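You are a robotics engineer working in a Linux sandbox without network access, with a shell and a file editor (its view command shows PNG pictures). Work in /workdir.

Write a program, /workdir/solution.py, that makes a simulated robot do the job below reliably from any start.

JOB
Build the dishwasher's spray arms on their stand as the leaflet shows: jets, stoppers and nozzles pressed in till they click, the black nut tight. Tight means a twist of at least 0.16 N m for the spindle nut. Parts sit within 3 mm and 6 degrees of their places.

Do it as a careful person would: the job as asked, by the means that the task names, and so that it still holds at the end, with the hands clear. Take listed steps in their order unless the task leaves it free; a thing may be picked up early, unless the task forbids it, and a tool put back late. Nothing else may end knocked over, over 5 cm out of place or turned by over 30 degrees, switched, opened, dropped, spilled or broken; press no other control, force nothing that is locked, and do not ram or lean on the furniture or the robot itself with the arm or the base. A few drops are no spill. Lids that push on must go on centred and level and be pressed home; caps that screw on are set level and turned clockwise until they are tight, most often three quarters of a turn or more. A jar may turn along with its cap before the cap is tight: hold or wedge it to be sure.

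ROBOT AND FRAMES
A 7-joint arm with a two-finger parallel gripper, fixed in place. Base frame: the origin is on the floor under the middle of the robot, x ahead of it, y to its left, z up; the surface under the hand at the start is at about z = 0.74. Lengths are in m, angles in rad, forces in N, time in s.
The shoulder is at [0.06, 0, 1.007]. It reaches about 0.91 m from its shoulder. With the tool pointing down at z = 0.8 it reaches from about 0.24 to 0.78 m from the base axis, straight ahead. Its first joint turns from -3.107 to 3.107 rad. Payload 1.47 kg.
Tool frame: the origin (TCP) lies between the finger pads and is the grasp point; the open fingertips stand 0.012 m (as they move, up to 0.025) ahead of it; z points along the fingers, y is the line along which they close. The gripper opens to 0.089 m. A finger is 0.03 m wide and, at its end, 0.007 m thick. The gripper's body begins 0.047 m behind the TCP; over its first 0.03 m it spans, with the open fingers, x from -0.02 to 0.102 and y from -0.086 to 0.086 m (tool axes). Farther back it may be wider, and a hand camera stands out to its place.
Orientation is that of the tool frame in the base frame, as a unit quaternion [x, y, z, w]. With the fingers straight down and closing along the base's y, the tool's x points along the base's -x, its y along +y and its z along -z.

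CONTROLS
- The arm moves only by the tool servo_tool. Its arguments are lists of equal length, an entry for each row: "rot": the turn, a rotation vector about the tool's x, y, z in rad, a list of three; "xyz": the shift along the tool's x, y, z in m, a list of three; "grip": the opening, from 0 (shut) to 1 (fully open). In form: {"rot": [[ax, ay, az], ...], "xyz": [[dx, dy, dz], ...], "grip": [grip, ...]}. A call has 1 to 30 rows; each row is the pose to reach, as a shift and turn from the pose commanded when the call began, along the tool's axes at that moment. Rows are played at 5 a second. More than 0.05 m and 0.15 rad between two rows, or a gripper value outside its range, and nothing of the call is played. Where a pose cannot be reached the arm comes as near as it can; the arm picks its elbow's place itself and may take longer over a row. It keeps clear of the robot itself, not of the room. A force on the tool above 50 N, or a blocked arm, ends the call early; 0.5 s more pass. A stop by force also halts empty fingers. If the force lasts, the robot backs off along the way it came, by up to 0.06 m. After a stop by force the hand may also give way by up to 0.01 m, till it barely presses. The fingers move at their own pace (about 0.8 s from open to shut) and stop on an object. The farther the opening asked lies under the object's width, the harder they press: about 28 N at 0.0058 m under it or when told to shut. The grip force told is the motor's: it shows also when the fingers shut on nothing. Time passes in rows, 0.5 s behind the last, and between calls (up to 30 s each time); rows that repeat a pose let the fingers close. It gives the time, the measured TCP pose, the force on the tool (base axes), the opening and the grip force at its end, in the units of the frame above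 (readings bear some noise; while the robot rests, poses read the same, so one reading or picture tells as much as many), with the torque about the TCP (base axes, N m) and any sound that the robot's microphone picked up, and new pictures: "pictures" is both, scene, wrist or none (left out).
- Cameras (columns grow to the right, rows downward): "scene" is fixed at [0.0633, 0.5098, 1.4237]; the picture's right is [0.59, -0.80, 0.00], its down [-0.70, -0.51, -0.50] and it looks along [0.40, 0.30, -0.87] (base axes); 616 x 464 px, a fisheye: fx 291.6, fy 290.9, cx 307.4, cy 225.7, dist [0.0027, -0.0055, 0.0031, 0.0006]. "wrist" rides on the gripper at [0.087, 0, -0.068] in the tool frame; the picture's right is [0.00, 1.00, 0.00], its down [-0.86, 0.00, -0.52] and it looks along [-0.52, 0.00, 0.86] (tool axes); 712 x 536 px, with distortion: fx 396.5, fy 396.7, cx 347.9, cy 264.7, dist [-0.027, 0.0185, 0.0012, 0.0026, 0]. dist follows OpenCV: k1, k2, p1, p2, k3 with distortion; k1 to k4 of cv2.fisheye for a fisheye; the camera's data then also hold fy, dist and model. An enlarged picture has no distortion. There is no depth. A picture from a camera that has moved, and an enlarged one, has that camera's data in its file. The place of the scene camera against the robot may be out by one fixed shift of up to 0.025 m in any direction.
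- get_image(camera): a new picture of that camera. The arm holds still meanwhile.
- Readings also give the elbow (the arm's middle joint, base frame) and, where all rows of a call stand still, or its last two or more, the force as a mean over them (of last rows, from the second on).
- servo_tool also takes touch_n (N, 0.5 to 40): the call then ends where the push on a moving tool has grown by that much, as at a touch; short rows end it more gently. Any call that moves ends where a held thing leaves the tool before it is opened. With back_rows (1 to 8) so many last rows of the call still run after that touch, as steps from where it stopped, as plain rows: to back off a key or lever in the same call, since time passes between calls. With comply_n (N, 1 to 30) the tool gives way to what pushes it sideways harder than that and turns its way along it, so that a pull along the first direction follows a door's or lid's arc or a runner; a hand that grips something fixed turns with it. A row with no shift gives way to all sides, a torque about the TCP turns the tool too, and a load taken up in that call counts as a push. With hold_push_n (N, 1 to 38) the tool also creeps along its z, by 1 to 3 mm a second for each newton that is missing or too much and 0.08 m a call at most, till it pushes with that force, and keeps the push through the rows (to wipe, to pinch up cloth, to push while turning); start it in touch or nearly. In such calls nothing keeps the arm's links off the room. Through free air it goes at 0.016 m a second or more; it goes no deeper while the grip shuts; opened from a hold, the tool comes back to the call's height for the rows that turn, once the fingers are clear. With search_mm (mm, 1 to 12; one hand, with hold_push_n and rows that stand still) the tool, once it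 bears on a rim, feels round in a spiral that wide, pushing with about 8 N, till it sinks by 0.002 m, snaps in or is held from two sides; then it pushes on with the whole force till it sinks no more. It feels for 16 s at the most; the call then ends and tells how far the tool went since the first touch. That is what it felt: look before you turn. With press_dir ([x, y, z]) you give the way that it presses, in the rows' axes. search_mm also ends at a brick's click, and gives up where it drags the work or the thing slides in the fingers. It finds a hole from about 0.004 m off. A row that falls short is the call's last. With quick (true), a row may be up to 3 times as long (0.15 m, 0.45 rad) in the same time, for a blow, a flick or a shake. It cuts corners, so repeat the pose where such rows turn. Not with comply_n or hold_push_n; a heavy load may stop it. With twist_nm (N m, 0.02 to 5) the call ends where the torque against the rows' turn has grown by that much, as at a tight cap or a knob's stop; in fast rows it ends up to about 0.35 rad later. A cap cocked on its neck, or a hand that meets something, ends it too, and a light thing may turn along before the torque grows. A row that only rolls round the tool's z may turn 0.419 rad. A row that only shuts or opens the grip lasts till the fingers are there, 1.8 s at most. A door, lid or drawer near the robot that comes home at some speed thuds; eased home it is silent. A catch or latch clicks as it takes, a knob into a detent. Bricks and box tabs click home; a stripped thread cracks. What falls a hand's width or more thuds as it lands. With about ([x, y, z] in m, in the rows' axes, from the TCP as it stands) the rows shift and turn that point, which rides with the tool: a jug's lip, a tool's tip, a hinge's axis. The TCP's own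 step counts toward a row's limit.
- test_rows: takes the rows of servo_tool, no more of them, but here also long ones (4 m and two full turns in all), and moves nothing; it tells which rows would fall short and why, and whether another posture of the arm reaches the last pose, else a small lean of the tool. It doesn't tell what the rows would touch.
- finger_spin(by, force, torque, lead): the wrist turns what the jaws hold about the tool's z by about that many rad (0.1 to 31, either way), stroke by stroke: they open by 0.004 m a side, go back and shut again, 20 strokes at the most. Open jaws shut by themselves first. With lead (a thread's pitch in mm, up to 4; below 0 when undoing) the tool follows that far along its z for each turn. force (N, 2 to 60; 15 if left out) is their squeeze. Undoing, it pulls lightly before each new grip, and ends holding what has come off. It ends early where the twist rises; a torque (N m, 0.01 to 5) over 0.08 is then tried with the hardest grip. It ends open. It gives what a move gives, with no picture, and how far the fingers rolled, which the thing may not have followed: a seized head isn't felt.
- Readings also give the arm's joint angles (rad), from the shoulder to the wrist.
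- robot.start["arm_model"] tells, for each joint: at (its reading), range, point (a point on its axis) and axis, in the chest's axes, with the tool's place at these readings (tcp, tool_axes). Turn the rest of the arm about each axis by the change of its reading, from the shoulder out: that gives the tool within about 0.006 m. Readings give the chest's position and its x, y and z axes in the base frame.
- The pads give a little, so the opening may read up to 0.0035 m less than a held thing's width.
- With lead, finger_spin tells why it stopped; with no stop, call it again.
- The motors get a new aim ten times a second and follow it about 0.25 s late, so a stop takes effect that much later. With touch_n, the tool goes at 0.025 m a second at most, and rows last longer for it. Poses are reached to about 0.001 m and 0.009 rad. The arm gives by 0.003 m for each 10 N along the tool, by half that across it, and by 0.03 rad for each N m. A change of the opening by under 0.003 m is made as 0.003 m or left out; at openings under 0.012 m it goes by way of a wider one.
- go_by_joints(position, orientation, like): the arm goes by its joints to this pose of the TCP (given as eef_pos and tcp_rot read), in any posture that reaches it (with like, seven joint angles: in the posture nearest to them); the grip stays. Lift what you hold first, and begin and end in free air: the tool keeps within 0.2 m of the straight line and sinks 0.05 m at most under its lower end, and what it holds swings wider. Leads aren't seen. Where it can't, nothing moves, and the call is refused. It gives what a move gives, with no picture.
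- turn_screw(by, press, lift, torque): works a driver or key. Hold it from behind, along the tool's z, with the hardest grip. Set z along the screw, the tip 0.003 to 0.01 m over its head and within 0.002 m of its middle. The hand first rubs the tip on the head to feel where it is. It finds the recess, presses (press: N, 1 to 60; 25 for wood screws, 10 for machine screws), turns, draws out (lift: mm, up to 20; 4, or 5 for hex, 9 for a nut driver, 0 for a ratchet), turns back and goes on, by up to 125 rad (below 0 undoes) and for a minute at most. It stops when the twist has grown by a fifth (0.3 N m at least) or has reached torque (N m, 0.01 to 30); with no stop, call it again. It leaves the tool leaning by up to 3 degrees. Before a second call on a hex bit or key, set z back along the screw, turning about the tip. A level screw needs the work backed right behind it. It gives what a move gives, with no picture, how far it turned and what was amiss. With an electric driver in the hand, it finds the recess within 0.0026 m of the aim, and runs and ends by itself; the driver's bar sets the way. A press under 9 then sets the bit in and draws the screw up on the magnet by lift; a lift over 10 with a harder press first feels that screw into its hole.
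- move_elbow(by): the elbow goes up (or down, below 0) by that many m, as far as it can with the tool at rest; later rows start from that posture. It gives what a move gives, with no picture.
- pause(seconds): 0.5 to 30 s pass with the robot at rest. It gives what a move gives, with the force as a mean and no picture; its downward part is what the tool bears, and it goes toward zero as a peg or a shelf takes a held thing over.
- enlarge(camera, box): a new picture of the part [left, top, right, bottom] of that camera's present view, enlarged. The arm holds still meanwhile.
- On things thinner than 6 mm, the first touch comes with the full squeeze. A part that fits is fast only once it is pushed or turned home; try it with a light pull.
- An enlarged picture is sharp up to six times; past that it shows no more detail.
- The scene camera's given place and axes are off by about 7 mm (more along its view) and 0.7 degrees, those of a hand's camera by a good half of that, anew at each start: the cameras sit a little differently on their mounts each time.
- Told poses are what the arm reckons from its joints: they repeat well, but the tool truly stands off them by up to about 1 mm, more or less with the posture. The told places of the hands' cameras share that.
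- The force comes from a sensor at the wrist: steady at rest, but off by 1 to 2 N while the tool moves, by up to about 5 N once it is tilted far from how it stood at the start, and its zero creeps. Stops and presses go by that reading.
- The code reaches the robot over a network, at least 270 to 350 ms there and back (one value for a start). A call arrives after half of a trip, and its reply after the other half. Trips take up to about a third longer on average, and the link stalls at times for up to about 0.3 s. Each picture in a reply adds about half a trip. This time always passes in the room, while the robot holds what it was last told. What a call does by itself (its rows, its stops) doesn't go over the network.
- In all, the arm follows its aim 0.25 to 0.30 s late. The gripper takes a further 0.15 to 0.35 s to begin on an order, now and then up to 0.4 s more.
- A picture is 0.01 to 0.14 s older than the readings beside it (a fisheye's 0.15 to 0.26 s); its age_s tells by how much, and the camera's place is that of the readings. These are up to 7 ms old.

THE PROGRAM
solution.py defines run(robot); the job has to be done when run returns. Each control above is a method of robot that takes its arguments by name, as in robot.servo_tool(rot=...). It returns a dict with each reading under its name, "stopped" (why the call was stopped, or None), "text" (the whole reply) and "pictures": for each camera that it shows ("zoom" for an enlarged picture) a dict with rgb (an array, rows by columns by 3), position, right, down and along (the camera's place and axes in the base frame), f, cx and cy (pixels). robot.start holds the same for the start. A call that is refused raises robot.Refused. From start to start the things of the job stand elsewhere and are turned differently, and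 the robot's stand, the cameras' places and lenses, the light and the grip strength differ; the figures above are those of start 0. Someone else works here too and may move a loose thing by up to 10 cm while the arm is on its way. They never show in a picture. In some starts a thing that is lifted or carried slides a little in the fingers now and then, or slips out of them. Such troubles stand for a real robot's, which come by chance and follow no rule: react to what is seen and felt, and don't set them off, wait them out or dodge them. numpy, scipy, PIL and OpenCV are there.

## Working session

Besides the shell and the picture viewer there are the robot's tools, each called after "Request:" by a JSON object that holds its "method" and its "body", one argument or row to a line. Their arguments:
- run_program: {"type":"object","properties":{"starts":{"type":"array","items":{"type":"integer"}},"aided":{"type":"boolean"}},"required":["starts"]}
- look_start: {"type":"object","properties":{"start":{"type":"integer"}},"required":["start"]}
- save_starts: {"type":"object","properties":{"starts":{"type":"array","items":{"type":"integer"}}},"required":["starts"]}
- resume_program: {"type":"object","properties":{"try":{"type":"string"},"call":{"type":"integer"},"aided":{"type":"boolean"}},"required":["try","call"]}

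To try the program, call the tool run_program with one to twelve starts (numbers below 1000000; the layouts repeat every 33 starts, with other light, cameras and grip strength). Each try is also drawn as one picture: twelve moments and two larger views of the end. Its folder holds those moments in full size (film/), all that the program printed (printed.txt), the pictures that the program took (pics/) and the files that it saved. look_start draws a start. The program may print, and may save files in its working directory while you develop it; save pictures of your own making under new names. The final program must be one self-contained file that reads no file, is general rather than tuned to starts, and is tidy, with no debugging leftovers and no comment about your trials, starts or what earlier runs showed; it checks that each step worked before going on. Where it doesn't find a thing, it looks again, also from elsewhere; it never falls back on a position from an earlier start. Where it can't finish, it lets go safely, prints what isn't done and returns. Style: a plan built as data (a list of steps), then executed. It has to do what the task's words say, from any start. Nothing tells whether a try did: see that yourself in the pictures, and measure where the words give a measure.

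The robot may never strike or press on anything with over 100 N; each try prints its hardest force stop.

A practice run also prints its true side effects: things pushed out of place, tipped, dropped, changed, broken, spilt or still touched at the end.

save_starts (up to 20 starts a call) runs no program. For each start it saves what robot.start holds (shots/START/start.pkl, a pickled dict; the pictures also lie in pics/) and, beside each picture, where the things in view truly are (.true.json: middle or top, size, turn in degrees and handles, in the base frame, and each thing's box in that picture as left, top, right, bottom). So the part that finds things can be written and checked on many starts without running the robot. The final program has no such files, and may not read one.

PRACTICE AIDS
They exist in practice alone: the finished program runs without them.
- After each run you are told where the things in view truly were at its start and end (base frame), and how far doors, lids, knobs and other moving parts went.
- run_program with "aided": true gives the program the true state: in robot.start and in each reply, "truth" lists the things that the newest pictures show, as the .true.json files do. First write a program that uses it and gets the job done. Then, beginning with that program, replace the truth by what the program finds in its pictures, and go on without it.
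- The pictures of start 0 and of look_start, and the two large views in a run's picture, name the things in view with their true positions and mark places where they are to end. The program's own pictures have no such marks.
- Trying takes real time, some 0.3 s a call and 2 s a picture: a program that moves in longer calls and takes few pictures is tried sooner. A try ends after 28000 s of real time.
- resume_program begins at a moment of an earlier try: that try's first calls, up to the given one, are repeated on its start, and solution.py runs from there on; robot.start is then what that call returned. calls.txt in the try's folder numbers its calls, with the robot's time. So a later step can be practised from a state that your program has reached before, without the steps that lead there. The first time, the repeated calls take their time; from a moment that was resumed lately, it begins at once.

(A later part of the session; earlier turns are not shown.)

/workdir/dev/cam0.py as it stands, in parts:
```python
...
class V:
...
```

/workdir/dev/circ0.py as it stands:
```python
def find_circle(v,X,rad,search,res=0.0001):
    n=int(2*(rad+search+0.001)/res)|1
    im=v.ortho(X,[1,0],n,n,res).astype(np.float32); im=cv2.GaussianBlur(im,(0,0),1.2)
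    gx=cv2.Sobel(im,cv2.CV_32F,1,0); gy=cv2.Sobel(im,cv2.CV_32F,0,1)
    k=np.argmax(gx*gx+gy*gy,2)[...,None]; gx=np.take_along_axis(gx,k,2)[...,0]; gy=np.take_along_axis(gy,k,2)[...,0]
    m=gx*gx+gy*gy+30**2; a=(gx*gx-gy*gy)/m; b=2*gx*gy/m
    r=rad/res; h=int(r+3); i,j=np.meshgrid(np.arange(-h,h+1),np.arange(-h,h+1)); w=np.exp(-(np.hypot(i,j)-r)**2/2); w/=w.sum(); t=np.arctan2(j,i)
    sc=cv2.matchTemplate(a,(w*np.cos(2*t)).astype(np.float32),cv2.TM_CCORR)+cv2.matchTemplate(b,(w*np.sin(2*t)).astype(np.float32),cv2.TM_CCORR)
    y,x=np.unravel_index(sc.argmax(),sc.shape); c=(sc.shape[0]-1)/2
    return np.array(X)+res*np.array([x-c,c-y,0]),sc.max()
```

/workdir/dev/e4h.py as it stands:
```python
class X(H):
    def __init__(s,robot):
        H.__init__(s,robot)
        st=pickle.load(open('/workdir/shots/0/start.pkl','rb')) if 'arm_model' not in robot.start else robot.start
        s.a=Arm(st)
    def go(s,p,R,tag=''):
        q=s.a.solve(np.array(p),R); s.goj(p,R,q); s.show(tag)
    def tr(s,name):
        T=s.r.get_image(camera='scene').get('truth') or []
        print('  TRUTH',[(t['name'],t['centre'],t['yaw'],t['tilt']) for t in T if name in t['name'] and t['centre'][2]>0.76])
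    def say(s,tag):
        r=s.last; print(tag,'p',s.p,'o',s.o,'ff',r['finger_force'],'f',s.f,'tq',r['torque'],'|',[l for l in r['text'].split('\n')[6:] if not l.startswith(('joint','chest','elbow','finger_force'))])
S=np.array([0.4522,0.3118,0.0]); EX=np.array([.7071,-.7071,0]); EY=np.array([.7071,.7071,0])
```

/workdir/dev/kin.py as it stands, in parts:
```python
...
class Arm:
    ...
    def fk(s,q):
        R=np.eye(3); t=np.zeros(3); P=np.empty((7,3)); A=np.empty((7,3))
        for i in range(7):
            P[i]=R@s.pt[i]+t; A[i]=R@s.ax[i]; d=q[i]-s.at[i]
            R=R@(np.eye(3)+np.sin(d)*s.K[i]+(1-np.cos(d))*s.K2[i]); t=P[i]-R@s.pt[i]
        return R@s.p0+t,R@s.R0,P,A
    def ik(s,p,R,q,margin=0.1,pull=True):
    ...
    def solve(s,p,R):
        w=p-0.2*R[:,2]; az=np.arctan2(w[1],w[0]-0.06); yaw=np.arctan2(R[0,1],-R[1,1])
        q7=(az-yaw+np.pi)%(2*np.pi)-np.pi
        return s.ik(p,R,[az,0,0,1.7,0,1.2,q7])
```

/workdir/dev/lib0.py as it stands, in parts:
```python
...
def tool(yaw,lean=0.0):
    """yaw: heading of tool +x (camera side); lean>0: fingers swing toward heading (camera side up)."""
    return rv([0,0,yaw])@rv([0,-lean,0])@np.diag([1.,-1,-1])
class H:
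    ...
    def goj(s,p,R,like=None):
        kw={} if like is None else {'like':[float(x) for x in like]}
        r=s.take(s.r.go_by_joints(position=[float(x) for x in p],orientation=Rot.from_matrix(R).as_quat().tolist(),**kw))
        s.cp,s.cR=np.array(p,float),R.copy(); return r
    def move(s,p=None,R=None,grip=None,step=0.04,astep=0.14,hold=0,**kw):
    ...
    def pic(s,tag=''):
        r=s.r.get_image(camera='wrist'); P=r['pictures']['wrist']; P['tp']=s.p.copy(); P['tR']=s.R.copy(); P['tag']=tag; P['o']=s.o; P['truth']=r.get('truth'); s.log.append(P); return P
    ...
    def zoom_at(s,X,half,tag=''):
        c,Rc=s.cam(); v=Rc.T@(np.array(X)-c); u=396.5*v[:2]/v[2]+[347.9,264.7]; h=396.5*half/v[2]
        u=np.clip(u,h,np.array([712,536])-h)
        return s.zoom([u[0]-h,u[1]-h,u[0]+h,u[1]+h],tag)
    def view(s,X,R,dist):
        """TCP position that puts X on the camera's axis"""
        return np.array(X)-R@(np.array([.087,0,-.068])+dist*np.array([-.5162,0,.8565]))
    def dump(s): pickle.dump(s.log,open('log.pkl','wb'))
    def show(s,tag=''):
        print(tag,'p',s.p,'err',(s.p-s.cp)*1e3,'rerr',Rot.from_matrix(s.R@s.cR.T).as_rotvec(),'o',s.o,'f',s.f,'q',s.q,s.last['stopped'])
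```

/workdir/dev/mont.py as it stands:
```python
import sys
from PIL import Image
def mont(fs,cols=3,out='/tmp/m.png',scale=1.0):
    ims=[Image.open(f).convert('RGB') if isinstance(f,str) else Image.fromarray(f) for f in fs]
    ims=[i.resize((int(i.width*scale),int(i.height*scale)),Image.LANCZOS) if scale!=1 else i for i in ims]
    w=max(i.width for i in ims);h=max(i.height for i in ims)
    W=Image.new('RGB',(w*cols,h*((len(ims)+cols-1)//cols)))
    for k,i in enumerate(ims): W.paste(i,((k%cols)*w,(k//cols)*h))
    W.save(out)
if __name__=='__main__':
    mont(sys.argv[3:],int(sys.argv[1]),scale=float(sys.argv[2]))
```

```bash
cd /workdir; cat runs/021_start0/printed.txt | cut -c1-200 | head -30
```

```text
off [0, 3] hole [0.3668 0.2252 0.839 ] 0.6956667 top [0.3668 0.2258 0.8775] 0.9337679
on p 0.7 1.9 -23.7 f 0.1 -3.7 2.8 None None
     [('rinse arm', [0.453, 0.311, 0.832], -135.0, 4), ('rinse nozzle', [0.369, 0.226, 0.842], -77.0, 0)]
slide 1 p -0.1 1.5 -24.1 f 0.1 -2.5 2.2 None None
slide 2 p 0.2 1.0 -24.1 f 0.1 -1.5 0.4 None None
     [('rinse arm', [0.453, 0.311, 0.832], -134.0, 4), ('rinse nozzle', [0.367, 0.225, 0.842], -74.0, 7)]
push 26 p 0.5 0.2 -25.2 f 0.2 -3.6 3.1 None None
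push 28 p 0.8 0.5 -26.7 f 0.1 -4.3 5.9 None None
push 30 p 0.7 0.7 -28.3 f 0.0 -4.0 7.5 None None
     [('rinse arm', [0.453, 0.311, 0.832], -134.0, 5), ('rinse nozzle', [0.367, 0.225, 0.838], -74.0, 7)]
up p -0.1 -0.2 -0.4 f 0.3 -0.4 -0.7 None None
off [0.7, 3] hole [0.3673 0.2245 0.839 ] 0.7043228 top [0.3665 0.2269 0.8775] 0.6058149
on p 1.0 1.9 -23.9 f -0.2 -3.6 2.3 None None
     [('rinse arm', [0.452, 0.311, 0.832], -133.0, 4), ('rinse nozzle', [0.369, 0.223, 0.842], -74.0, 8)]
slide 1 p 1.2 1.7 -24.3 f 0.0 -1.4 2.1 None None
slide 2 p 1.1 1.4 -24.1 f 0.1 1.8 1.3 None None
slide 3 p 0.8 1.1 -24.3 f 0.1 2.5 2.1 None None
slide 4 p 0.4 0.1 -24.0 f 0.2 3.0 1.1 None None
     [('rinse arm', [0.452, 0.311, 0.832], -133.0, 4), ('rinse nozzle', [0.368, 0.223, 0.842], -75.0, 5)]
push 26 p 1.1 -0.8 -25.7 f 0.5 -0.1 2.9 None None
push 28 p 0.7 -0.8 -27.1 f 0.0 -0.1 5.1 None None
push 30 p 0.8 -0.6 -28.3 f 0.2 -0.6 7.7 None None
     [('rinse arm', [0.453, 0.311, 0.832], -134.0, 5), ('rinse nozzle', [0.368, 0.223, 0.838], -73.0, 4)]
up p 1.3 -0.8 -0.7 f 0.1 -0.4 -0.6 None None
off [-0.7, -4] hole [0.3683 0.2231 0.839 ] 0.6952655 top [0.3671 0.2235 0.8775] 0.86291313
on p -0.2 -4.6 -24.9 f 0.3 -0.4 -0.4 None stopped in row 15: the held thing left the tool; the commanded pose is now the measured one
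     [('rinse arm', [0.453, 0.311, 0.831], -134.0, 0)]
slide 1 p -1.1 -3.4 -24.9 f 0.1 -0.4 -0.5 None None
     [('rinse arm', [0.453, 0.311, 0.831], -134.0, 0)]
push 26 p -1.0 -3.2 -25.8 f 0.4 -0.5 -0.4 None None
```

```bash
cd /workdir/dev; cat > e12.py <<'E'
CAL=np.array([-0.0012,-0.0028,-0.005,0.0074,0.0039,-0.0019])
def run(robot):
    h=X(robot); S0=S+[0.0004,-0.0005,0]; h.grip=0.05/0.089
    phi=np.radians(3); yaw=np.radians(-22); a=np.array([np.cos(yaw),np.sin(yaw),0]); C=np.array([0.424,0.099,0.747])
    R=tool(yaw,-phi); tip=C-0.0115*a
    corner=R@[-0.015,0,0.0256]; low=R@[0.015,0,0.0256]
    p=tip+a*(0.0105-corner@a); p[2]=0.7408-low[2]
    h.go(p+[0,0,0.13],R); h.move(p+[0,0,0.04],grip=0.035); h.move(p,step=0.005,touch_n=4); h.say('down')
    h.move(grip=0.0); h.say('grip'); h.zoom_at(C,0.025,'grip'); h.move(p+[0,0,0.15])
    tl=R.T@(tip-p)
    R2=tool(np.radians(105),np.pi/2-phi); hole=S0-0.122*EY+[0,0,0.839]
    p2=hole-R2@tl
    h.goj(p2+[0,0,0.08],R2,h.a.ik(p2+[0,0,0.08],R2,[0.13,0.4,0,2.34,1.5,1.17,-2.74])); h.move(p2+[0,0,0.015]); h.show()
    top=hole+[0,0,0.038]; d=top-h.cp
    def sc():
        r=robot.enlarge(camera='scene',box=[452,322,482,345]); P=r['pictures']['zoom']; P['tag']='sc'; h.log.append(P)
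        print('    ',[(t['name'],t['centre'],t['yaw'],t['tilt']) for t in r['truth'] if 'rinse' in t['name'] and t['centre'][2]>0.76])
    def say(t): print(t,'p',(h.p-p)@EX*1e3//.1/10,(h.p-p)@EY*1e3//.1/10,(h.p-p)[2]*1e3//.1/10,'f',round(h.f@EX,1),round(h.f@EY,1),h.f[2],h.last.get('heard'),h.last['stopped'])
    for off in ([0,0],[0.7,0],[-0.7,0],[0,0.7],[0,-0.7],[0,-1.5]):
        v=V(h.zoom_at(hole+[0,0,0.015],0.025),CAL); hole,s=find_circle(v,hole,0.00505,0.012); top,s2=find_circle(v,h.cp+d,0.005,0.003)
        print('off',off,'hole',hole,s,'top',top,s2)
        p=h.cp+(hole-top)*[1,1,0]; o=0.001*(off[0]*EX+off[1]*EY)
        h.move(p+o-[0,0,0.008],step=0.004); h.move(p+o-[0,0,0.024],hold=2); say('on'); sc()
        h.move(p+o,step=0.002); h.move(p)
    h.dump()
E
cat lib0.py kin.py cam0.py circ0.py e4h.py e12.py > ../solution.py
```

```text
(no output)
```

Request:
{"method": "resume_program", "body": {
  "try": "016_start0",
  "call": 145,
  "aided": true
}}

```text
start 0: the program crashed; ended at 388 s after 7 calls; force stops 0; side effects: wa nozzle1 is still touched; picture: runs/022_start0/film.png
truly, at the start (base frame, m): bearing ring middle [0.57, 0.134, 0.744], turned 30.0 degrees; wash arm middle [0.553, 0.374, 0.749], turned 138.0 degrees; spacer middle [0.778, 0.053, 0.753], turned -165.0 degrees; rinse arm middle [0.358, 0.278, 0.748], turned -39.0 degrees; bearing ring middle [0.676, -0.085, 0.744], turned -159.0 degrees; wash jet middle [0.363, 0.656, 0.749], turned 111.0 degrees; wash jet middle [0.424, 0.636, 0.748], turned 148.0 degrees; wash jet middle [0.481, 0.358, 0.748], turned 26.0 degrees; wash jet middle [0.121, 0.415, 0.748], turned 146.0 degrees; wash jet middle [0.4, 0.37, 0.756], turned -100.0 degrees; wash jet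 middle [0.419, 0.544, 0.748], turned 75.0 degrees; flush stopper middle [0.208, 0.682, 0.748], turned -154.0 degrees; flush stopper middle [0.383, 0.452, 0.748], turned -178.0 degrees; rinse nozzle middle [0.721, -0.045, 0.747], turned 98.0 degrees; rinse nozzle middle [0.424, 0.099, 0.747], turned -21.0 degrees; rinse nozzle middle [0.73, 0.212, 0.747], turned -33.0 degrees
truly, at the end (base frame, m): wash arm middle [0.453, 0.311, 0.788], turned 135.0 degrees; spacer middle [0.453, 0.312, 0.81], turned -134.0 degrees; rinse arm middle [0.453, 0.311, 0.831], turned -135.0 degrees; bearing ring middle [0.453, 0.311, 0.843], turned -114.0 degrees; wash jet middle [0.363, 0.656, 0.749], turned 111.0 degrees; wash jet middle [0.424, 0.636, 0.748], turned 148.0 degrees; wash jet middle [0.481, 0.358, 0.748], turned 26.0 degrees; wash jet middle [0.517, 0.248, 0.801], turned -105.0 degrees; wash jet middle [0.419, 0.544, 0.748], turned 75.0 degrees; flush stopper middle [0.208, 0.682, 0.748], turned -154.0 degrees; flush stopper middle [0.383, 0.452, 0.748], turned -178.0 degrees; rinse nozzle middle [0.721, -0.045, 0.747], turned 98.0 degrees; rinse nozzle middle [0.424, 0.099, 0.897], turned 80.0 degrees; rinse nozzle middle [0.765, 0.121, 0.747], turned -88.0 degrees; spindle nut middle [0.452, 0.311, 0.858], turned 143.0 degrees; nozzle board middle [0.626, 0.06, 0.747], turned -45.0 degrees
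 p [0.4383 0.0931 0.8978] err [ 0.0962 -0.1613  0.65  ] rerr [-0.0039  0.0014 -0.0025] o 0.05 f [ 0.1 -0.3 -0.3] q [ 0.253 -0.14  -0.024  2.396  0.028  0.932  0.599] None
down p [0.4385 0.0934 0.7677] o 0.0351 ff 0.0 f [-0.2 -0.3 -0.1] tq [0.04, -0.03, -0.02] | []
grip p [0.4384 0.0933 0.7676] o 0.014 ff 28.2 f [ 0.  -0.4 -0.2] tq [0.04, 0.0, -0.03] | ['opening: 0.014']
Traceback (most recent call last):
  File "solution.py", line 134, in run
    h.goj(p2+[0,0,0.08],R2,h.a.ik(p2+[0,0,0.08],R2,[0.13,0.4,0,2.34,1.5,1.17,-2.74])); h.move(p2+[0,0,0.015]); h.show()
    ~~~~~^^^^^^^^^^^^^^^^^^^^^^^^^^^^^^^^^^^^^^^^^^^^^^^^^^^^^^^^^^^^^^^^^^^^^^^^^^^^
  File "solution.py", line 20, in goj
    r=s.take(s.r.go_by_joints(position=[float(x) for x in p],orientation=Rot.from_matrix(R).as_quat().tolist(),**kw))
             ~~~~~~~~~~~~~~~~^^^^^^^^^^^^^^^^^^^^^^^^^^^^^^^^^^^^^^^^^^^^^^^^^^^^^^^^^^^^^^^^^^^^^^^^^^^^^^^^^^^^^^^
Refused: it found no way there; nothing moved
```

```bash
cd /workdir; python3 - <<'E'
import pickle,sys
sys.path.insert(0,'dev')
from mont import mont
b=pickle.load(open('runs/022_start0/log.pkl','rb'))
mont([p['rgb'][200:420,380:] for p in b if p['tag']=='sc'],3,scale=1.4)
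E
```

```text
Traceback (most recent call last):
  File "<stdin>", line 4, in <module>
FileNotFoundError: [Errno 2] No such file or directory: 'runs/022_start0/log.pkl'
```

View /tmp/m.png

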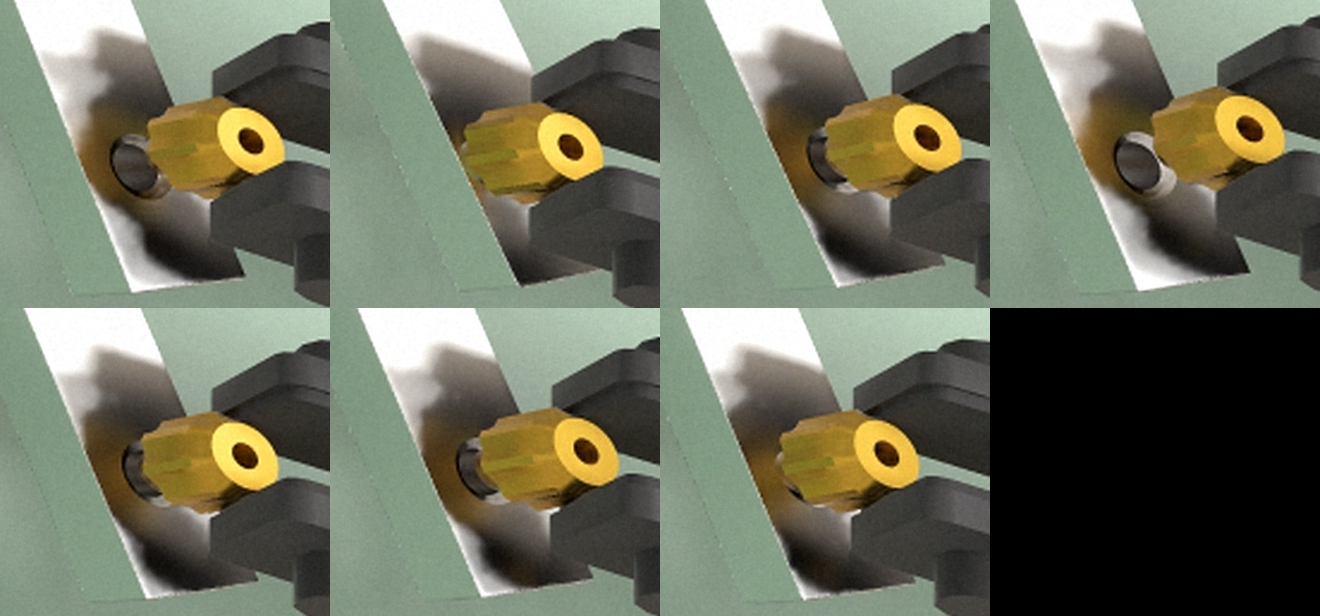

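```bash
cd /workdir/dev; python3 - <<'E'
s=open('e12.py').read()
s=s.replace("h.goj(p2+[0,0,0.08],R2,h.a.ik(p2+[0,0,0.08],R2,[0.13,0.4,0,2.34,1.5,1.17,-2.74]));","q=h.a.ik(p2+[0,0,0.08],R2,[0.13,0.4,0,2.34,1.5,1.17,-2.74]); print(q); qm=(q+h.q)/2; pm,Rm,_,_=h.a.fk(qm); pm[2]=0.97; h.goj(pm,Rm,h.a.ik(pm,Rm,qm)); h.goj(p2+[0,0,0.08],R2,q);")
open('e12.py','w').write(s)
E
cat lib0.py kin.py cam0.py circ0.py e4h.py e12.py > ../solution.py
```

```text
(no output)
```

Request:
{"method": "resume_program", "body": {
  "try": "016_start0",
  "call": 145,
  "aided": true
}}

```text
start 0: the program ran to its end; ended at 447 s after 45 calls; force stops 0; side effects: wa nozzle1 is still touched; picture: runs/023_start0/film.png
truly, at the start (base frame, m): bearing ring middle [0.57, 0.134, 0.744], turned 30.0 degrees; wash arm middle [0.553, 0.374, 0.749], turned 138.0 degrees; spacer middle [0.778, 0.053, 0.753], turned -165.0 degrees; rinse arm middle [0.358, 0.278, 0.748], turned -39.0 degrees; bearing ring middle [0.676, -0.085, 0.744], turned -159.0 degrees; wash jet middle [0.363, 0.656, 0.749], turned 111.0 degrees; wash jet middle [0.424, 0.636, 0.748], turned 148.0 degrees; wash jet middle [0.481, 0.358, 0.748], turned 26.0 degrees; wash jet middle [0.121, 0.415, 0.748], turned 146.0 degrees; wash jet middle [0.4, 0.37, 0.756], turned -100.0 degrees; wash jet middle [0.419, 0.544, 0.748], turned 75.0 degrees; flush stopper middle [0.208, 0.682, 0.748], turned -154.0 degrees; flush stopper middle [0.383, 0.452, 0.748], turned -178.0 degrees; rinse nozzle middle [0.721, -0.045, 0.747], turned 98.0 degrees; rinse nozzle middle [0.424, 0.099, 0.747], turned -21.0 degrees; rinse nozzle middle [0.73, 0.212, 0.747], turned -33.0 degrees
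truly, at the end (base frame, m): wash arm middle [0.453, 0.311, 0.788], turned 135.0 degrees; spacer middle [0.452, 0.311, 0.81], turned -135.0 degrees; rinse arm middle [0.453, 0.311, 0.831], turned -131.0 degrees; bearing ring middle [0.453, 0.312, 0.843], turned -111.0 degrees; wash jet middle [0.363, 0.656, 0.749], turned 111.0 degrees; wash jet middle [0.424, 0.636, 0.748], turned 148.0 degrees; wash jet middle [0.481, 0.358, 0.748], turned 26.0 degrees; wash jet middle [0.517, 0.248, 0.801], turned -105.0 degrees; wash jet middle [0.4, 0.37, 0.756], turned -100.0 degrees; wash jet middle [0.419, 0.544, 0.748], turned 75.0 degrees; flush stopper middle [0.208, 0.682, 0.748], turned -154.0 degrees; flush stopper middle [0.383, 0.452, 0.748], turned -178.0 degrees; rinse nozzle middle [0.721, -0.045, 0.747], turned 98.0 degrees; rinse nozzle middle [0.376, 0.218, 0.866], turned -76.0 degrees; rinse nozzle middle [0.765, 0.121, 0.747], turned -88.0 degrees; spindle nut middle [0.452, 0.311, 0.858], turned 143.0 degrees
 p [0.4384 0.0934 0.8974] err [0.1962 0.1387 0.25  ] rerr [ 0.0001  0.0006 -0.0006] o 0.05 f [ 0.2 -0.2 -0.2] q [ 0.253 -0.141 -0.026  2.4    0.033  0.927  0.592] None
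down p [0.4384 0.0929 0.7677] o 0.0351 ff 0.0 f [-0.1 -0.3  0. ] tq [0.04, -0.02, -0.03] | []
grip p [0.4386 0.0929 0.7678] o 0.014 ff 28.2 f [ 0.  -0.5  0.1] tq [0.05, 0.0, -0.03] | ['opening: 0.014']
[-0.1107  0.1855 -0.001   2.4382  1.2178  1.7063 -2.658 ]
 p [0.3721 0.2061 0.8814] err [0.551  0.5296 0.5808] rerr [-0.0011 -0.0003  0.0022] o 0.014 f [-0.4 -0.7 -0.8] q [-0.101  0.384  0.003  2.395  1.211  1.646 -2.801] None
off [0, 0] hole [0.3667 0.2251 0.839 ] 0.7140281 top [0.3667 0.2263 0.877 ] 0.9459813
on p -0.1 0.2 -23.6 f 0.0 -1.0 1.5 None None
     [('rinse arm', [0.453, 0.311, 0.832], -135.0, 4), ('rinse nozzle', [0.366, 0.225, 0.842], -75.0, 1)]
off [0.7, 0] hole [0.3663 0.2253 0.839 ] 0.72295594 top [0.3666 0.2249 0.877 ] 0.9504204
on p 1.0 0.1 -23.1 f 0.1 -0.6 1.5 None None
     [('rinse arm', [0.453, 0.311, 0.832], -135.0, 4), ('rinse nozzle', [0.367, 0.224, 0.842], -74.0, 0)]
off [-0.7, 0] hole [0.3668 0.2247 0.839 ] 0.73870337 top [0.3662 0.2252 0.877 ] 0.9522756
on p -0.7 0.1 -22.9 f 0.1 -2.1 2.7 None None
     [('rinse arm', [0.453, 0.311, 0.832], -136.0, 4), ('rinse nozzle', [0.366, 0.225, 0.842], -74.0, 1)]
off [0, 0.7] hole [0.3648 0.2273 0.839 ] 0.7418512 top [0.3667 0.2249 0.877 ] 0.9459855
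on p -0.3 0.1 -23.2 f 0.1 -4.1 2.4 None None
     [('rinse arm', [0.453, 0.311, 0.832], -136.0, 4), ('rinse nozzle', [0.364, 0.227, 0.842], -74.0, 1)]
off [0, -0.7] hole [0.3687 0.2235 0.839 ] 0.6911398 top [0.3646 0.228  0.877 ] 0.94295967
on p 0.4 0.0 -23.2 f -0.1 1.3 1.6 None None
     [('rinse arm', [0.452, 0.311, 0.832], -133.0, 4), ('rinse nozzle', [0.369, 0.222, 0.842], -76.0, 1)]
off [0, -1.5] hole [0.3754 0.2173 0.839 ] 0.5351356 top [0.3687 0.222  0.877 ] 0.93934596
on p 0.6 -1.6 -22.8 f 0.1 -2.9 2.9 None None
     [('rinse arm', [0.453, 0.311, 0.832], -131.0, 4), ('rinse nozzle', [0.375, 0.216, 0.842], -76.0, 2)]
```

```bash
cd /workdir; python3 - <<'E'
import pickle,sys
sys.path.insert(0,'dev')
from mont import mont
b=pickle.load(open('runs/023_start0/log.pkl','rb'))
mont([p['rgb'][200:420,380:] for p in b if p['tag']=='sc']+[b[0]['rgb'][::2,::2],b[1]['rgb'][::2,::2]],4,scale=1.0)
E
```

```text
(no output)
```

View /tmp/m.png

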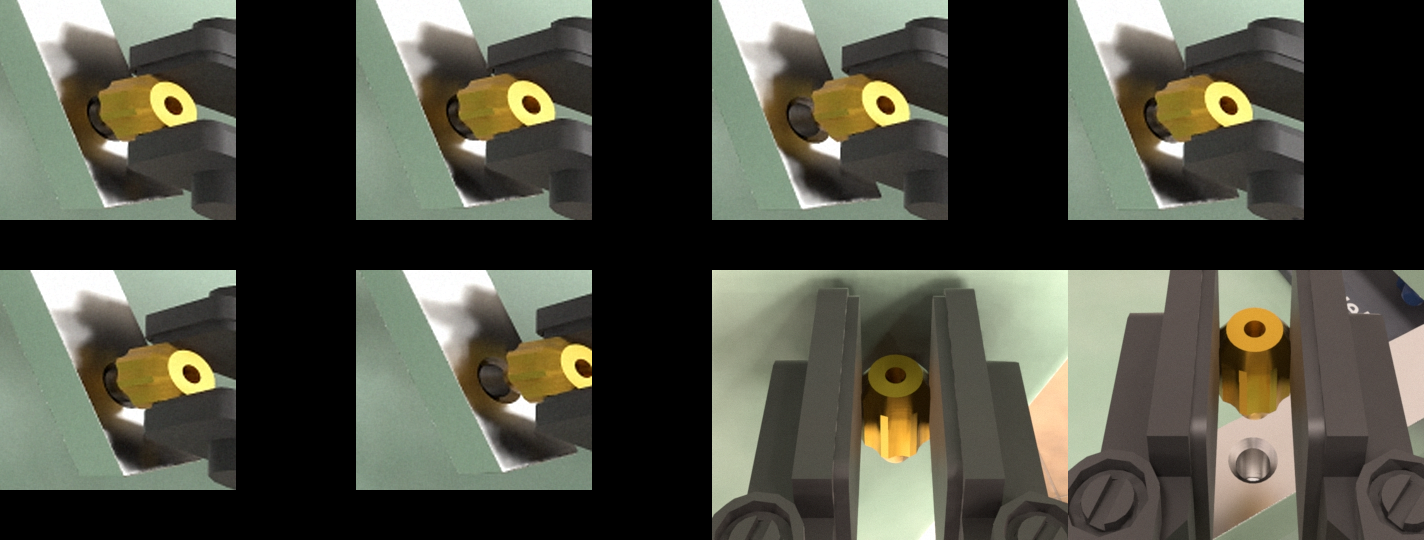

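```bash
cd /workdir/dev; sed -n '146,162p' ../runs/023_start0/calls.txt; cat > e13.py <<'E'
def run(robot):
    h=X(robot); h.grip=0; p=h.p+[0,0,0.0236]; h.cp=p-[0,0,0.024]; f0=np.array([-0.4,-0.7,-0.8])
    def sc():
        r=robot.enlarge(camera='scene',box=[452,322,482,345]); P=r['pictures']['zoom']; P['tag']='sc'; h.log.append(P)
        print('    ',[(t['name'],t['centre'],t['yaw'],t['tilt']) for t in r['truth'] if 'rinse' in t['name'] and t['centre'][2]>0.76])
    def say(t): print(t,'p',(h.p-p)@EX*1e3//.1/10,(h.p-p)@EY*1e3//.1/10,(h.p-p)[2]*1e3//.1/10,'f',round((h.f-f0)@EX,1),round((h.f-f0)@EY,1),(h.f-f0)[2],h.last.get('heard'),h.last['stopped'])
    for k in range(14):
        h.move(h.cp+(h.f-f0)*[1,1,0]*0.0003-[0,0,0.0015],hold=2); say('push'); sc()
        if h.f[2]>25 or 'heard' in h.last: break
    h.dump()
E
cat lib0.py kin.py cam0.py circ0.py e4h.py e13.py > ../solution.py
```

```text
146 380.0 s go_by_joints
147 381.5 s servo_tool
148 384.1 s servo_tool
149 385.8 s servo_tool
150 386.1 s enlarge
151 388.0 s servo_tool
152 390.8 s go_by_joints
153 393.8 s go_by_joints
154 395.1 s servo_tool
155 395.4 s enlarge
156 397.1 s servo_tool
157 398.6 s servo_tool
158 398.9 s enlarge
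159 402.5 s servo_tool
160 403.6 s servo_tool
161 404.0 s enlarge
162 405.8 s servo_tool
```

Request:
{"method": "resume_program", "body": {
  "try": "023_start0",
  "call": 157,
  "aided": true
}}

```text
start 0: the program ran to its end; ended at 415 s after 16 calls; force stops 0; side effects: wa nozzle1 is still touched; picture: runs/024_start0/film.png
truly, at the start (base frame, m): bearing ring middle [0.57, 0.134, 0.744], turned 30.0 degrees; wash arm middle [0.553, 0.374, 0.749], turned 138.0 degrees; spacer middle [0.778, 0.053, 0.753], turned -165.0 degrees; rinse arm middle [0.358, 0.278, 0.748], turned -39.0 degrees; bearing ring middle [0.676, -0.085, 0.744], turned -159.0 degrees; wash jet middle [0.363, 0.656, 0.749], turned 111.0 degrees; wash jet middle [0.424, 0.636, 0.748], turned 148.0 degrees; wash jet middle [0.481, 0.358, 0.748], turned 26.0 degrees; wash jet middle [0.121, 0.415, 0.748], turned 146.0 degrees; wash jet middle [0.4, 0.37, 0.756], turned -100.0 degrees; wash jet middle [0.419, 0.544, 0.748], turned 75.0 degrees; flush stopper middle [0.208, 0.682, 0.748], turned -154.0 degrees; flush stopper middle [0.383, 0.452, 0.748], turned -178.0 degrees; rinse nozzle middle [0.721, -0.045, 0.747], turned 98.0 degrees; rinse nozzle middle [0.424, 0.099, 0.747], turned -21.0 degrees; rinse nozzle middle [0.73, 0.212, 0.747], turned -33.0 degrees
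truly, at the end (base frame, m): wash arm middle [0.453, 0.311, 0.788], turned 135.0 degrees; spacer middle [0.453, 0.311, 0.81], turned -135.0 degrees; rinse arm middle [0.453, 0.311, 0.831], turned -135.0 degrees; bearing ring middle [0.452, 0.311, 0.844], turned -115.0 degrees; wash jet middle [0.363, 0.656, 0.749], turned 111.0 degrees; wash jet middle [0.424, 0.636, 0.748], turned 148.0 degrees; wash jet middle [0.481, 0.358, 0.748], turned 26.0 degrees; wash jet middle [0.517, 0.248, 0.801], turned -105.0 degrees; wash jet middle [0.4, 0.37, 0.756], turned -100.0 degrees; wash jet middle [0.419, 0.544, 0.748], turned 75.0 degrees; flush stopper middle [0.208, 0.682, 0.748], turned -154.0 degrees; flush stopper middle [0.383, 0.452, 0.748], turned -178.0 degrees; rinse nozzle middle [0.721, -0.045, 0.747], turned 98.0 degrees; rinse nozzle middle [0.366, 0.225, 0.833], turned -75.0 degrees; rinse nozzle middle [0.765, 0.121, 0.747], turned -88.0 degrees; spindle nut middle [0.452, 0.311, 0.859], turned 143.0 degrees
push p -0.1 -0.3 -25.0 f -0.1 -0.3 3.9000000000000004 None None
     [('rinse arm', [0.453, 0.311, 0.832], -135.0, 4), ('rinse nozzle', [0.366, 0.225, 0.841], -75.0, 1)]
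push p 0.2 0.0 -25.5 f -0.1 -0.6 5.3999999999999995 None None
     [('rinse arm', [0.453, 0.311, 0.832], -135.0, 4), ('rinse nozzle', [0.366, 0.225, 0.84], -75.0, 1)]
push p 0.0 -0.3 -26.9 f 0.0 -1.3 7.5 None None
     [('rinse arm', [0.453, 0.311, 0.832], -135.0, 5), ('rinse nozzle', [0.366, 0.225, 0.839], -75.0, 1)]
push p -0.1 -0.3 -27.3 f 0.0 0.8 8.700000000000001 None None
     [('rinse arm', [0.453, 0.311, 0.832], -135.0, 5), ('rinse nozzle', [0.366, 0.225, 0.838], -75.0, 1)]
push p -0.1 -0.4 -28.4 f -0.1 -1.2 9.3 None None
     [('rinse arm', [0.453, 0.311, 0.831], -135.0, 5), ('rinse nozzle', [0.366, 0.225, 0.837], -75.0, 1)]
push p -0.1 -0.2 -29.4 f 0.0 0.4 11.3 None None
     [('rinse arm', [0.453, 0.311, 0.831], -135.0, 5), ('rinse nozzle', [0.366, 0.225, 0.836], -75.0, 1)]
push p -0.3 -0.1 -30.5 f -0.1 0.5 12.8 None None
     [('rinse arm', [0.453, 0.311, 0.831], -135.0, 5), ('rinse nozzle', [0.366, 0.225, 0.835], -75.0, 1)]
push p -0.3 -0.2 -33.1 f -0.1 -1.4 10.8 snap None
     [('rinse arm', [0.453, 0.311, 0.831], -135.0, 5), ('rinse nozzle', [0.366, 0.225, 0.833], -75.0, 1)]
```

```bash
cd /workdir; cat runs/024_start0/printed.txt | cut -c1-200 | head -14; python3 - <<'E'
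import pickle,sys
sys.path.insert(0,'dev')
from mont import mont
b=pickle.load(open('runs/024_start0/log.pkl','rb'))
mont([p['rgb'][200:420,380:] for p in b if p['tag']=='sc'],5,scale=1.1)
E
```

```text
push p -0.1 -0.3 -25.0 f -0.1 -0.3 3.9000000000000004 None None
     [('rinse arm', [0.453, 0.311, 0.832], -135.0, 4), ('rinse nozzle', [0.366, 0.225, 0.841], -75.0, 1)]
push p 0.2 0.0 -25.5 f -0.1 -0.6 5.3999999999999995 None None
     [('rinse arm', [0.453, 0.311, 0.832], -135.0, 4), ('rinse nozzle', [0.366, 0.225, 0.84], -75.0, 1)]
push p 0.0 -0.3 -26.9 f 0.0 -1.3 7.5 None None
     [('rinse arm', [0.453, 0.311, 0.832], -135.0, 5), ('rinse nozzle', [0.366, 0.225, 0.839], -75.0, 1)]
push p -0.1 -0.3 -27.3 f 0.0 0.8 8.700000000000001 None None
     [('rinse arm', [0.453, 0.311, 0.832], -135.0, 5), ('rinse nozzle', [0.366, 0.225, 0.838], -75.0, 1)]
push p -0.1 -0.4 -28.4 f -0.1 -1.2 9.3 None None
     [('rinse arm', [0.453, 0.311, 0.831], -135.0, 5), ('rinse nozzle', [0.366, 0.225, 0.837], -75.0, 1)]
push p -0.1 -0.2 -29.4 f 0.0 0.4 11.3 None None
     [('rinse arm', [0.453, 0.311, 0.831], -135.0, 5), ('rinse nozzle', [0.366, 0.225, 0.836], -75.0, 1)]
push p -0.3 -0.1 -30.5 f -0.1 0.5 12.8 None None
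     [('rinse arm', [0.453, 0.311, 0.831], -135.0, 5), ('rinse nozzle', [0.366, 0.225, 0.835], -75.0, 1)]
```

View /tmp/m.png

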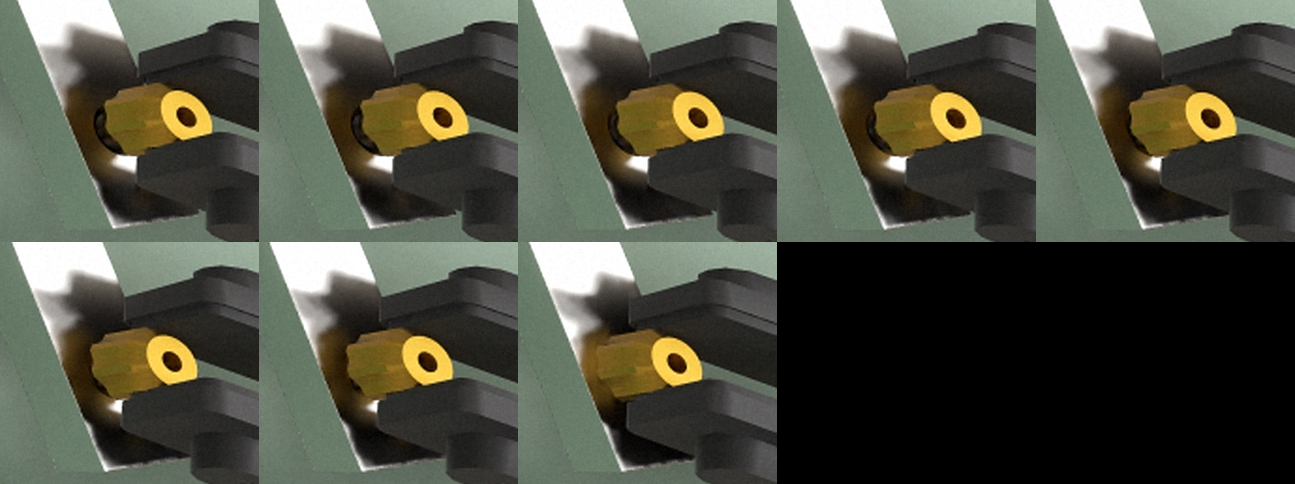

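```bash
cd /workdir/dev; python3 - <<'E'
import pickle,json,glob,numpy as np
np.set_printoptions(precision=3,suppress=True,linewidth=200)
for n in range(33):
    st=pickle.load(open(f'../shots/{n}/start.pkl','rb'))
    T={}
    for f in glob.glob(f'../shots/{n}/pics/*.true.json'):
        for t in json.load(open(f))['things']: T[(t['name'],tuple(t['centre']))]=t
    T=list(T.values())
    sm=np.array([t['centre'] for t in T if max(t['size'])<0.04]); az=np.degrees(np.arctan2(sm[:,1],sm[:,0]-0.06))
    g=lambda s:[(t['centre'][:2],t['yaw']) for t in T if t['name']==s]
    print(n,np.array(st['eef_pos']),np.array(st['chest position']),np.array(st['arm_model']['point'][0]),len(sm),az.min().round(),az.max().round(),g('wash arm'),g('rinse arm'),[t['name'] for t in T if max(t['size'])>0.04 and 'arm' not in t['name']])
print(st['arm_model'])
E
```

```text
0 [0.364 0.144 1.127] [-0.     0.     1.007] [0.06 0.   0.  ] 14 -8.0 82.0 [([0.553, 0.374], 138.0)] [([0.358, 0.278], -39.0)] []
1 [ 0.376 -0.21   1.069] [-0.    -0.     1.007] [0.06 0.   0.  ] 13 -45.0 25.0 [([0.702, 0.051], -86.0)] [([0.478, 0.034], -88.0)] ['nozzle board']
2 [0.393 0.103 1.084] [-0.    -0.     1.007] [0.06 0.   0.  ] 9 1.0 66.0 [([0.394, 0.445], -46.0)] [([0.227, 0.303], -44.0)] ['nozzle board']
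3 [0.108 0.357 1.147] [0.    0.    1.007] [0.06 0.   0.  ] 14 11.0 102.0 [([0.326, 0.52], -52.0)] [([0.199, 0.336], -43.0)] []
4 [0.355 0.399 1.1  ] [ 0.    -0.     1.007] [0.06 0.   0.  ] 12 -3.0 94.0 [([0.553, 0.325], -55.0)] [([0.328, 0.15], 134.0)] ['jet board', 'leaflet']
5 [0.297 0.345 1.097] [0.    0.    1.007] [0.06 0.   0.  ] 14 17.0 87.0 [([0.483, 0.377], -65.0)] [([0.295, 0.182], -50.0)] []
6 [0.344 0.391 1.091] [-0.     0.     1.007] [0.06 0.   0.  ] 14 -11.0 91.0 [([0.485, 0.331], -46.0)] [([0.323, 0.147], -48.0)] []
7 [ 0.459 -0.005  1.069] [ 0.    -0.     1.007] [0.06 0.   0.  ] 8 -8.0 40.0 [([0.455, 0.342], 140.0)] [([0.331, 0.183], -42.0)] ['nozzle board']
8 [0.364 0.391 1.118] [ 0.    -0.     1.007] [0.06 0.   0.  ] 12 -0.0 75.0 [([0.529, 0.552], -43.0)] [([0.338, 0.331], -44.0)] ['jet board']
9 [0.378 0.035 1.09 ] [0.    0.    1.007] [0.06 0.   0.  ] 14 2.0 74.0 [([0.525, 0.375], 135.0)] [([0.342, 0.215], 124.0)] []
10 [0.412 0.012 1.147] [-0.    -0.     1.007] [0.06 0.   0.  ] 14 -13.0 78.0 [([0.554, 0.313], -46.0)] [([0.415, 0.126], -50.0)] []
11 [0.165 0.382 1.147] [-0.     0.     1.007] [0.06 0.   0.  ] 14 2.0 81.0 [([0.565, 0.475], 117.0)] [([0.398, 0.281], -50.0)] []
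12 [0.404 0.081 1.089] [-0.    -0.     1.007] [0.06 0.   0.  ] 14 -6.0 58.0 [([0.569, 0.286], -44.0)] [([0.379, 0.14], -51.0)] []
13 [0.231 0.305 1.052] [0.    0.    1.007] [0.06 0.   0.  ] 12 -9.0 78.0 [([0.463, 0.393], -44.0)] [([0.311, 0.242], 126.0)] ['jet board']
14 [0.419 0.029 1.113] [-0.     0.     1.007] [0.06 0.   0.  ] 14 4.0 88.0 [([0.498, 0.357], -46.0)] [([0.247, 0.255], 135.0)] []
15 [0.363 0.141 1.129] [-0.    -0.     1.007] [0.06 0.   0.  ] 14 -45.0 47.0 [([0.611, 0.053], 105.0)] [([0.375, -0.049], -114.0)] []
16 [ 0.225 -0.29   1.082] [0.    0.    1.007] [0.06 0.   0.  ] 14 -55.0 43.0 [([0.665, -0.058], -96.0)] [([0.427, -0.173], -88.0)] []
17 [0.158 0.45  1.111] [0.    0.    1.007] [0.06 0.   0.  ] 14 3.0 97.0 [([0.404, 0.398], -45.0)] [([0.278, 0.241], -43.0)] []
18 [0.207 0.308 1.066] [0.    0.    1.007] [0.06 0.   0.  ] 14 4.0 90.0 [([0.486, 0.304], 135.0)] [([0.337, 0.204], 128.0)] []
19 [0.238 0.351 1.117] [-0.    -0.     1.007] [0.06 0.   0.  ] 14 -11.0 62.0 [([0.534, 0.322], -44.0)] [([0.293, 0.201], -49.0)] []
20 [0.394 0.242 1.101] [ 0.    -0.     1.007] [0.06 0.   0.  ] 9 -1.0 54.0 [([0.413, 0.421], 127.0)] [([0.267, 0.228], -26.0)] ['nozzle board', 'leaflet']
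21 [0.385 0.206 1.071] [0.    0.    1.007] [0.06 0.   0.  ] 13 -12.0 59.0 [([0.534, 0.298], -47.0)] [([0.424, 0.094], -43.0)] ['jet board']
22 [0.442 0.065 1.064] [-0.    -0.     1.007] [0.06 0.   0.  ] 14 -2.0 88.0 [([0.521, 0.447], -30.0)] [([0.29, 0.28], -37.0)] []
23 [0.392 0.005 1.068] [ 0.    -0.     1.007] [0.06 0.   0.  ] 6 9.0 39.0 [([0.406, 0.454], 131.0)] [([0.233, 0.287], -45.0)] ['nozzle board']
24 [0.139 0.337 1.138] [-0.    -0.     1.007] [0.06 0.   0.  ] 14 12.0 85.0 [([0.521, 0.562], -51.0)] [([0.419, 0.294], 133.0)] []
25 [0.341 0.389 1.057] [-0.     0.     1.007] [0.06 0.   0.  ] 14 -15.0 66.0 [([0.601, 0.371], -90.0)] [([0.367, 0.389], -92.0)] []
26 [0.391 0.028 1.064] [ 0.    -0.     1.007] [0.06 0.   0.  ] 13 3.0 94.0 [([0.428, 0.428], -44.0)] [([0.144, 0.324], -35.0)] ['nozzle board']
27 [0.195 0.35  1.078] [ 0.    -0.     1.007] [0.06 0.   0.  ] 14 15.0 77.0 [([0.472, 0.416], 135.0)] [([0.347, 0.271], -34.0)] []
28 [0.164 0.488 1.108] [-0.     0.     1.007] [0.06 0.   0.  ] 14 -5.0 91.0 [([0.537, 0.34], 137.0)] [([0.26, 0.297], -64.0)] []
29 [0.369 0.279 1.073] [0.    0.    1.007] [0.06 0.   0.  ] 14 -8.0 63.0 [([0.569, 0.286], -44.0)] [([0.409, 0.117], -45.0)] []
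30 [0.361 0.394 1.134] [0.    0.    1.007] [0.06 0.   0.  ] 14 -1.0 88.0 [([0.496, 0.406], -47.0)] [([0.411, 0.13], 131.0)] []
31 [0.211 0.305 1.062] [-0.     0.     1.007] [0.06 0.   0.  ] 14 -8.0 83.0 [([0.472, 0.381], -45.0)] [([0.393, 0.182], -52.0)] []
32 [0.219 0.313 1.143] [-0.    -0.     1.007] [0.06 0.   0.  ] 14 -6.0 91.0 [([0.47, 0.361], 130.0)] [([0.202, 0.277], -47.0)] []
{'at': [1.0931, -0.39427, 0.00419, 1.92231, 0.00262, 1.61181, -2.04413], 'range': [[-3.05433, 3.05433], [-2.02458, 2.05949], [-3.05433, 3.05433], [-0.05236, 3.15905], [-3.05433, 3.05433], [-1.65806, 3.10669], [-3.05433, 3.05433]], 'point': [[0.06, 0.0, 0.0], [0.06, 0.0, 0.0], [0.0083, -0.1, 0.2705], [0.0303, -0.0568, 0.2907], [0.1848, 0.2448, 0.3828], [0.1848, 0.2448, 0.3828], [0.2195, 0.3126, 0.2859]], 'axis': [[0.0, 0.0, 1.0], [-0.8881, 0.4597, 0.0], [-0.1766, -0.3412, 0.9233], [-0.8899, 0.4562, -0.0016], [0.4557, 0.8891, 0.0428], [-0.8899, 0.4561, 0.001], [-0.0001, 0.002, -1.0]], 'slides': [False, False, False, False, False, False, False], 'tcp': [0.2194, 0.3129, 0.1361], 'tool_axes': [[-1.0, 0.0003, 0.0001], [0.0003, 1.0, 0.002], [-0.0001, 0.002, -1.0]]}
```

```bash
cd /workdir; df -h . | tail -1; cat runs/024_start0/pics/$(ls runs/024_start0/pics | head -1); cat runs/016_start0/pics/193_wrist.json; cd dev; cat > d1.py <<'E'
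def run(robot):
    h=H(robot); a=Arm(robot.start); T={}
    def note(r):
        for t in r or []: T.setdefault((t['name'],tuple(np.round(t['centre'],2))),t)
    note(robot.start['truth'])
    def goto(p,R):
        q=a.solve(p,R)
        if q is None: print('no ik',p); return False
        n=int(np.ceil(np.abs(q-h.q).max()/1.2)); q0=h.q.copy()
        try:
            for k in range(1,n+1):
                qq=q0+(q-q0)*k/n; x,Q,_,_=a.fk(qq); h.goj(x,Q,qq)
        except robot.Refused as e: print('refused',e); return False
        return True
    def down(c,dh=0):
        c=np.array(c,float); d=c[:2]-[0.06,0]; r=np.linalg.norm(d); c[:2]=[0.06,0]+d*min(1,0.72/r)*max(1,0.36/r)
        R=tool(np.arctan2(d[1],d[0])+dh,0.54); return goto(h.view(c,R,0),R)
    az=np.arctan2(h.p[1],h.p[0]-0.06)
    down([0.06+0.47*np.cos(az),0.47*np.sin(az),1.2]); note(h.pic('first')['truth'])
    w=[t for t in T.values() if t['name']=='wash arm'][0]; r=[t for t in T.values() if t['name']=='rinse arm'][0]
    S=(np.array(w['centre'])+r['centre'])/2; S[2]=0
    ang=np.radians((w['yaw']+90+90)%180-90); ang=np.radians(45) if ang>np.radians(20) else 0
    W=np.array([np.cos(ang),np.sin(ang),0]); U=np.array([W[1],-W[0],0])
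    for u,ww,z,dh in [(-.3,-.02,1.15,0),(-.12,0,1.06,-1),(0,0,1.15,0),(.12,0,1.06,1),(.3,-.02,1.15,0),(0,0,1.03,0)]:
        if down(S+u*U+ww*W+[0,0,z],dh): note(h.pic('survey')['truth'])
    note(h.zoom_at(S+[0,0,0.77],0.1,'stand')['truth'])
    P=sorted([t for t in T.values() if max(t['size'])<0.04],key=lambda t:np.arctan2(t['centre'][1],t['centre'][0]-0.06))
    for t in P:
        c=np.array(t['centre'])
        if down([c[0],c[1],1.02]): h.zoom_at(c,0.04,t['name'])['part']=t
    for p in h.log: p['rgb']=cv2.imencode('.png',p['rgb'])[1]
    pickle.dump((h.log,list(T.values())),open('log.pkl','wb')); print(len(P),len(h.log))
E
cat lib0.py kin.py d1.py > ../solution.py
```

```text
/dev/vda        252G  1.9G   80G   3% /
{"position": [0.0633, 0.5098, 1.4237], "right": [0.5939, -0.8045, 0.0], "down": [-0.6972, -0.5147, -0.4989], "along": [0.4014, 0.2963, -0.8666], "f": 2297.9, "cx": -1180.3, "cy": -700.4, "age_s": 0.183}{"position": [0.3852, 0.1583, 0.9832], "right": [0.9653, 0.2612, 0.001], "down": [0.18, -0.6626, -0.727], "along": [-0.1892, 0.7019, -0.6867], "f": 396.5, "cx": 347.9, "cy": 264.7, "fy": 396.7, "dist": [-0.027, 0.0185, 0.0012, 0.0026, 0], "model": "radial", "age_s": 0.029}
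```

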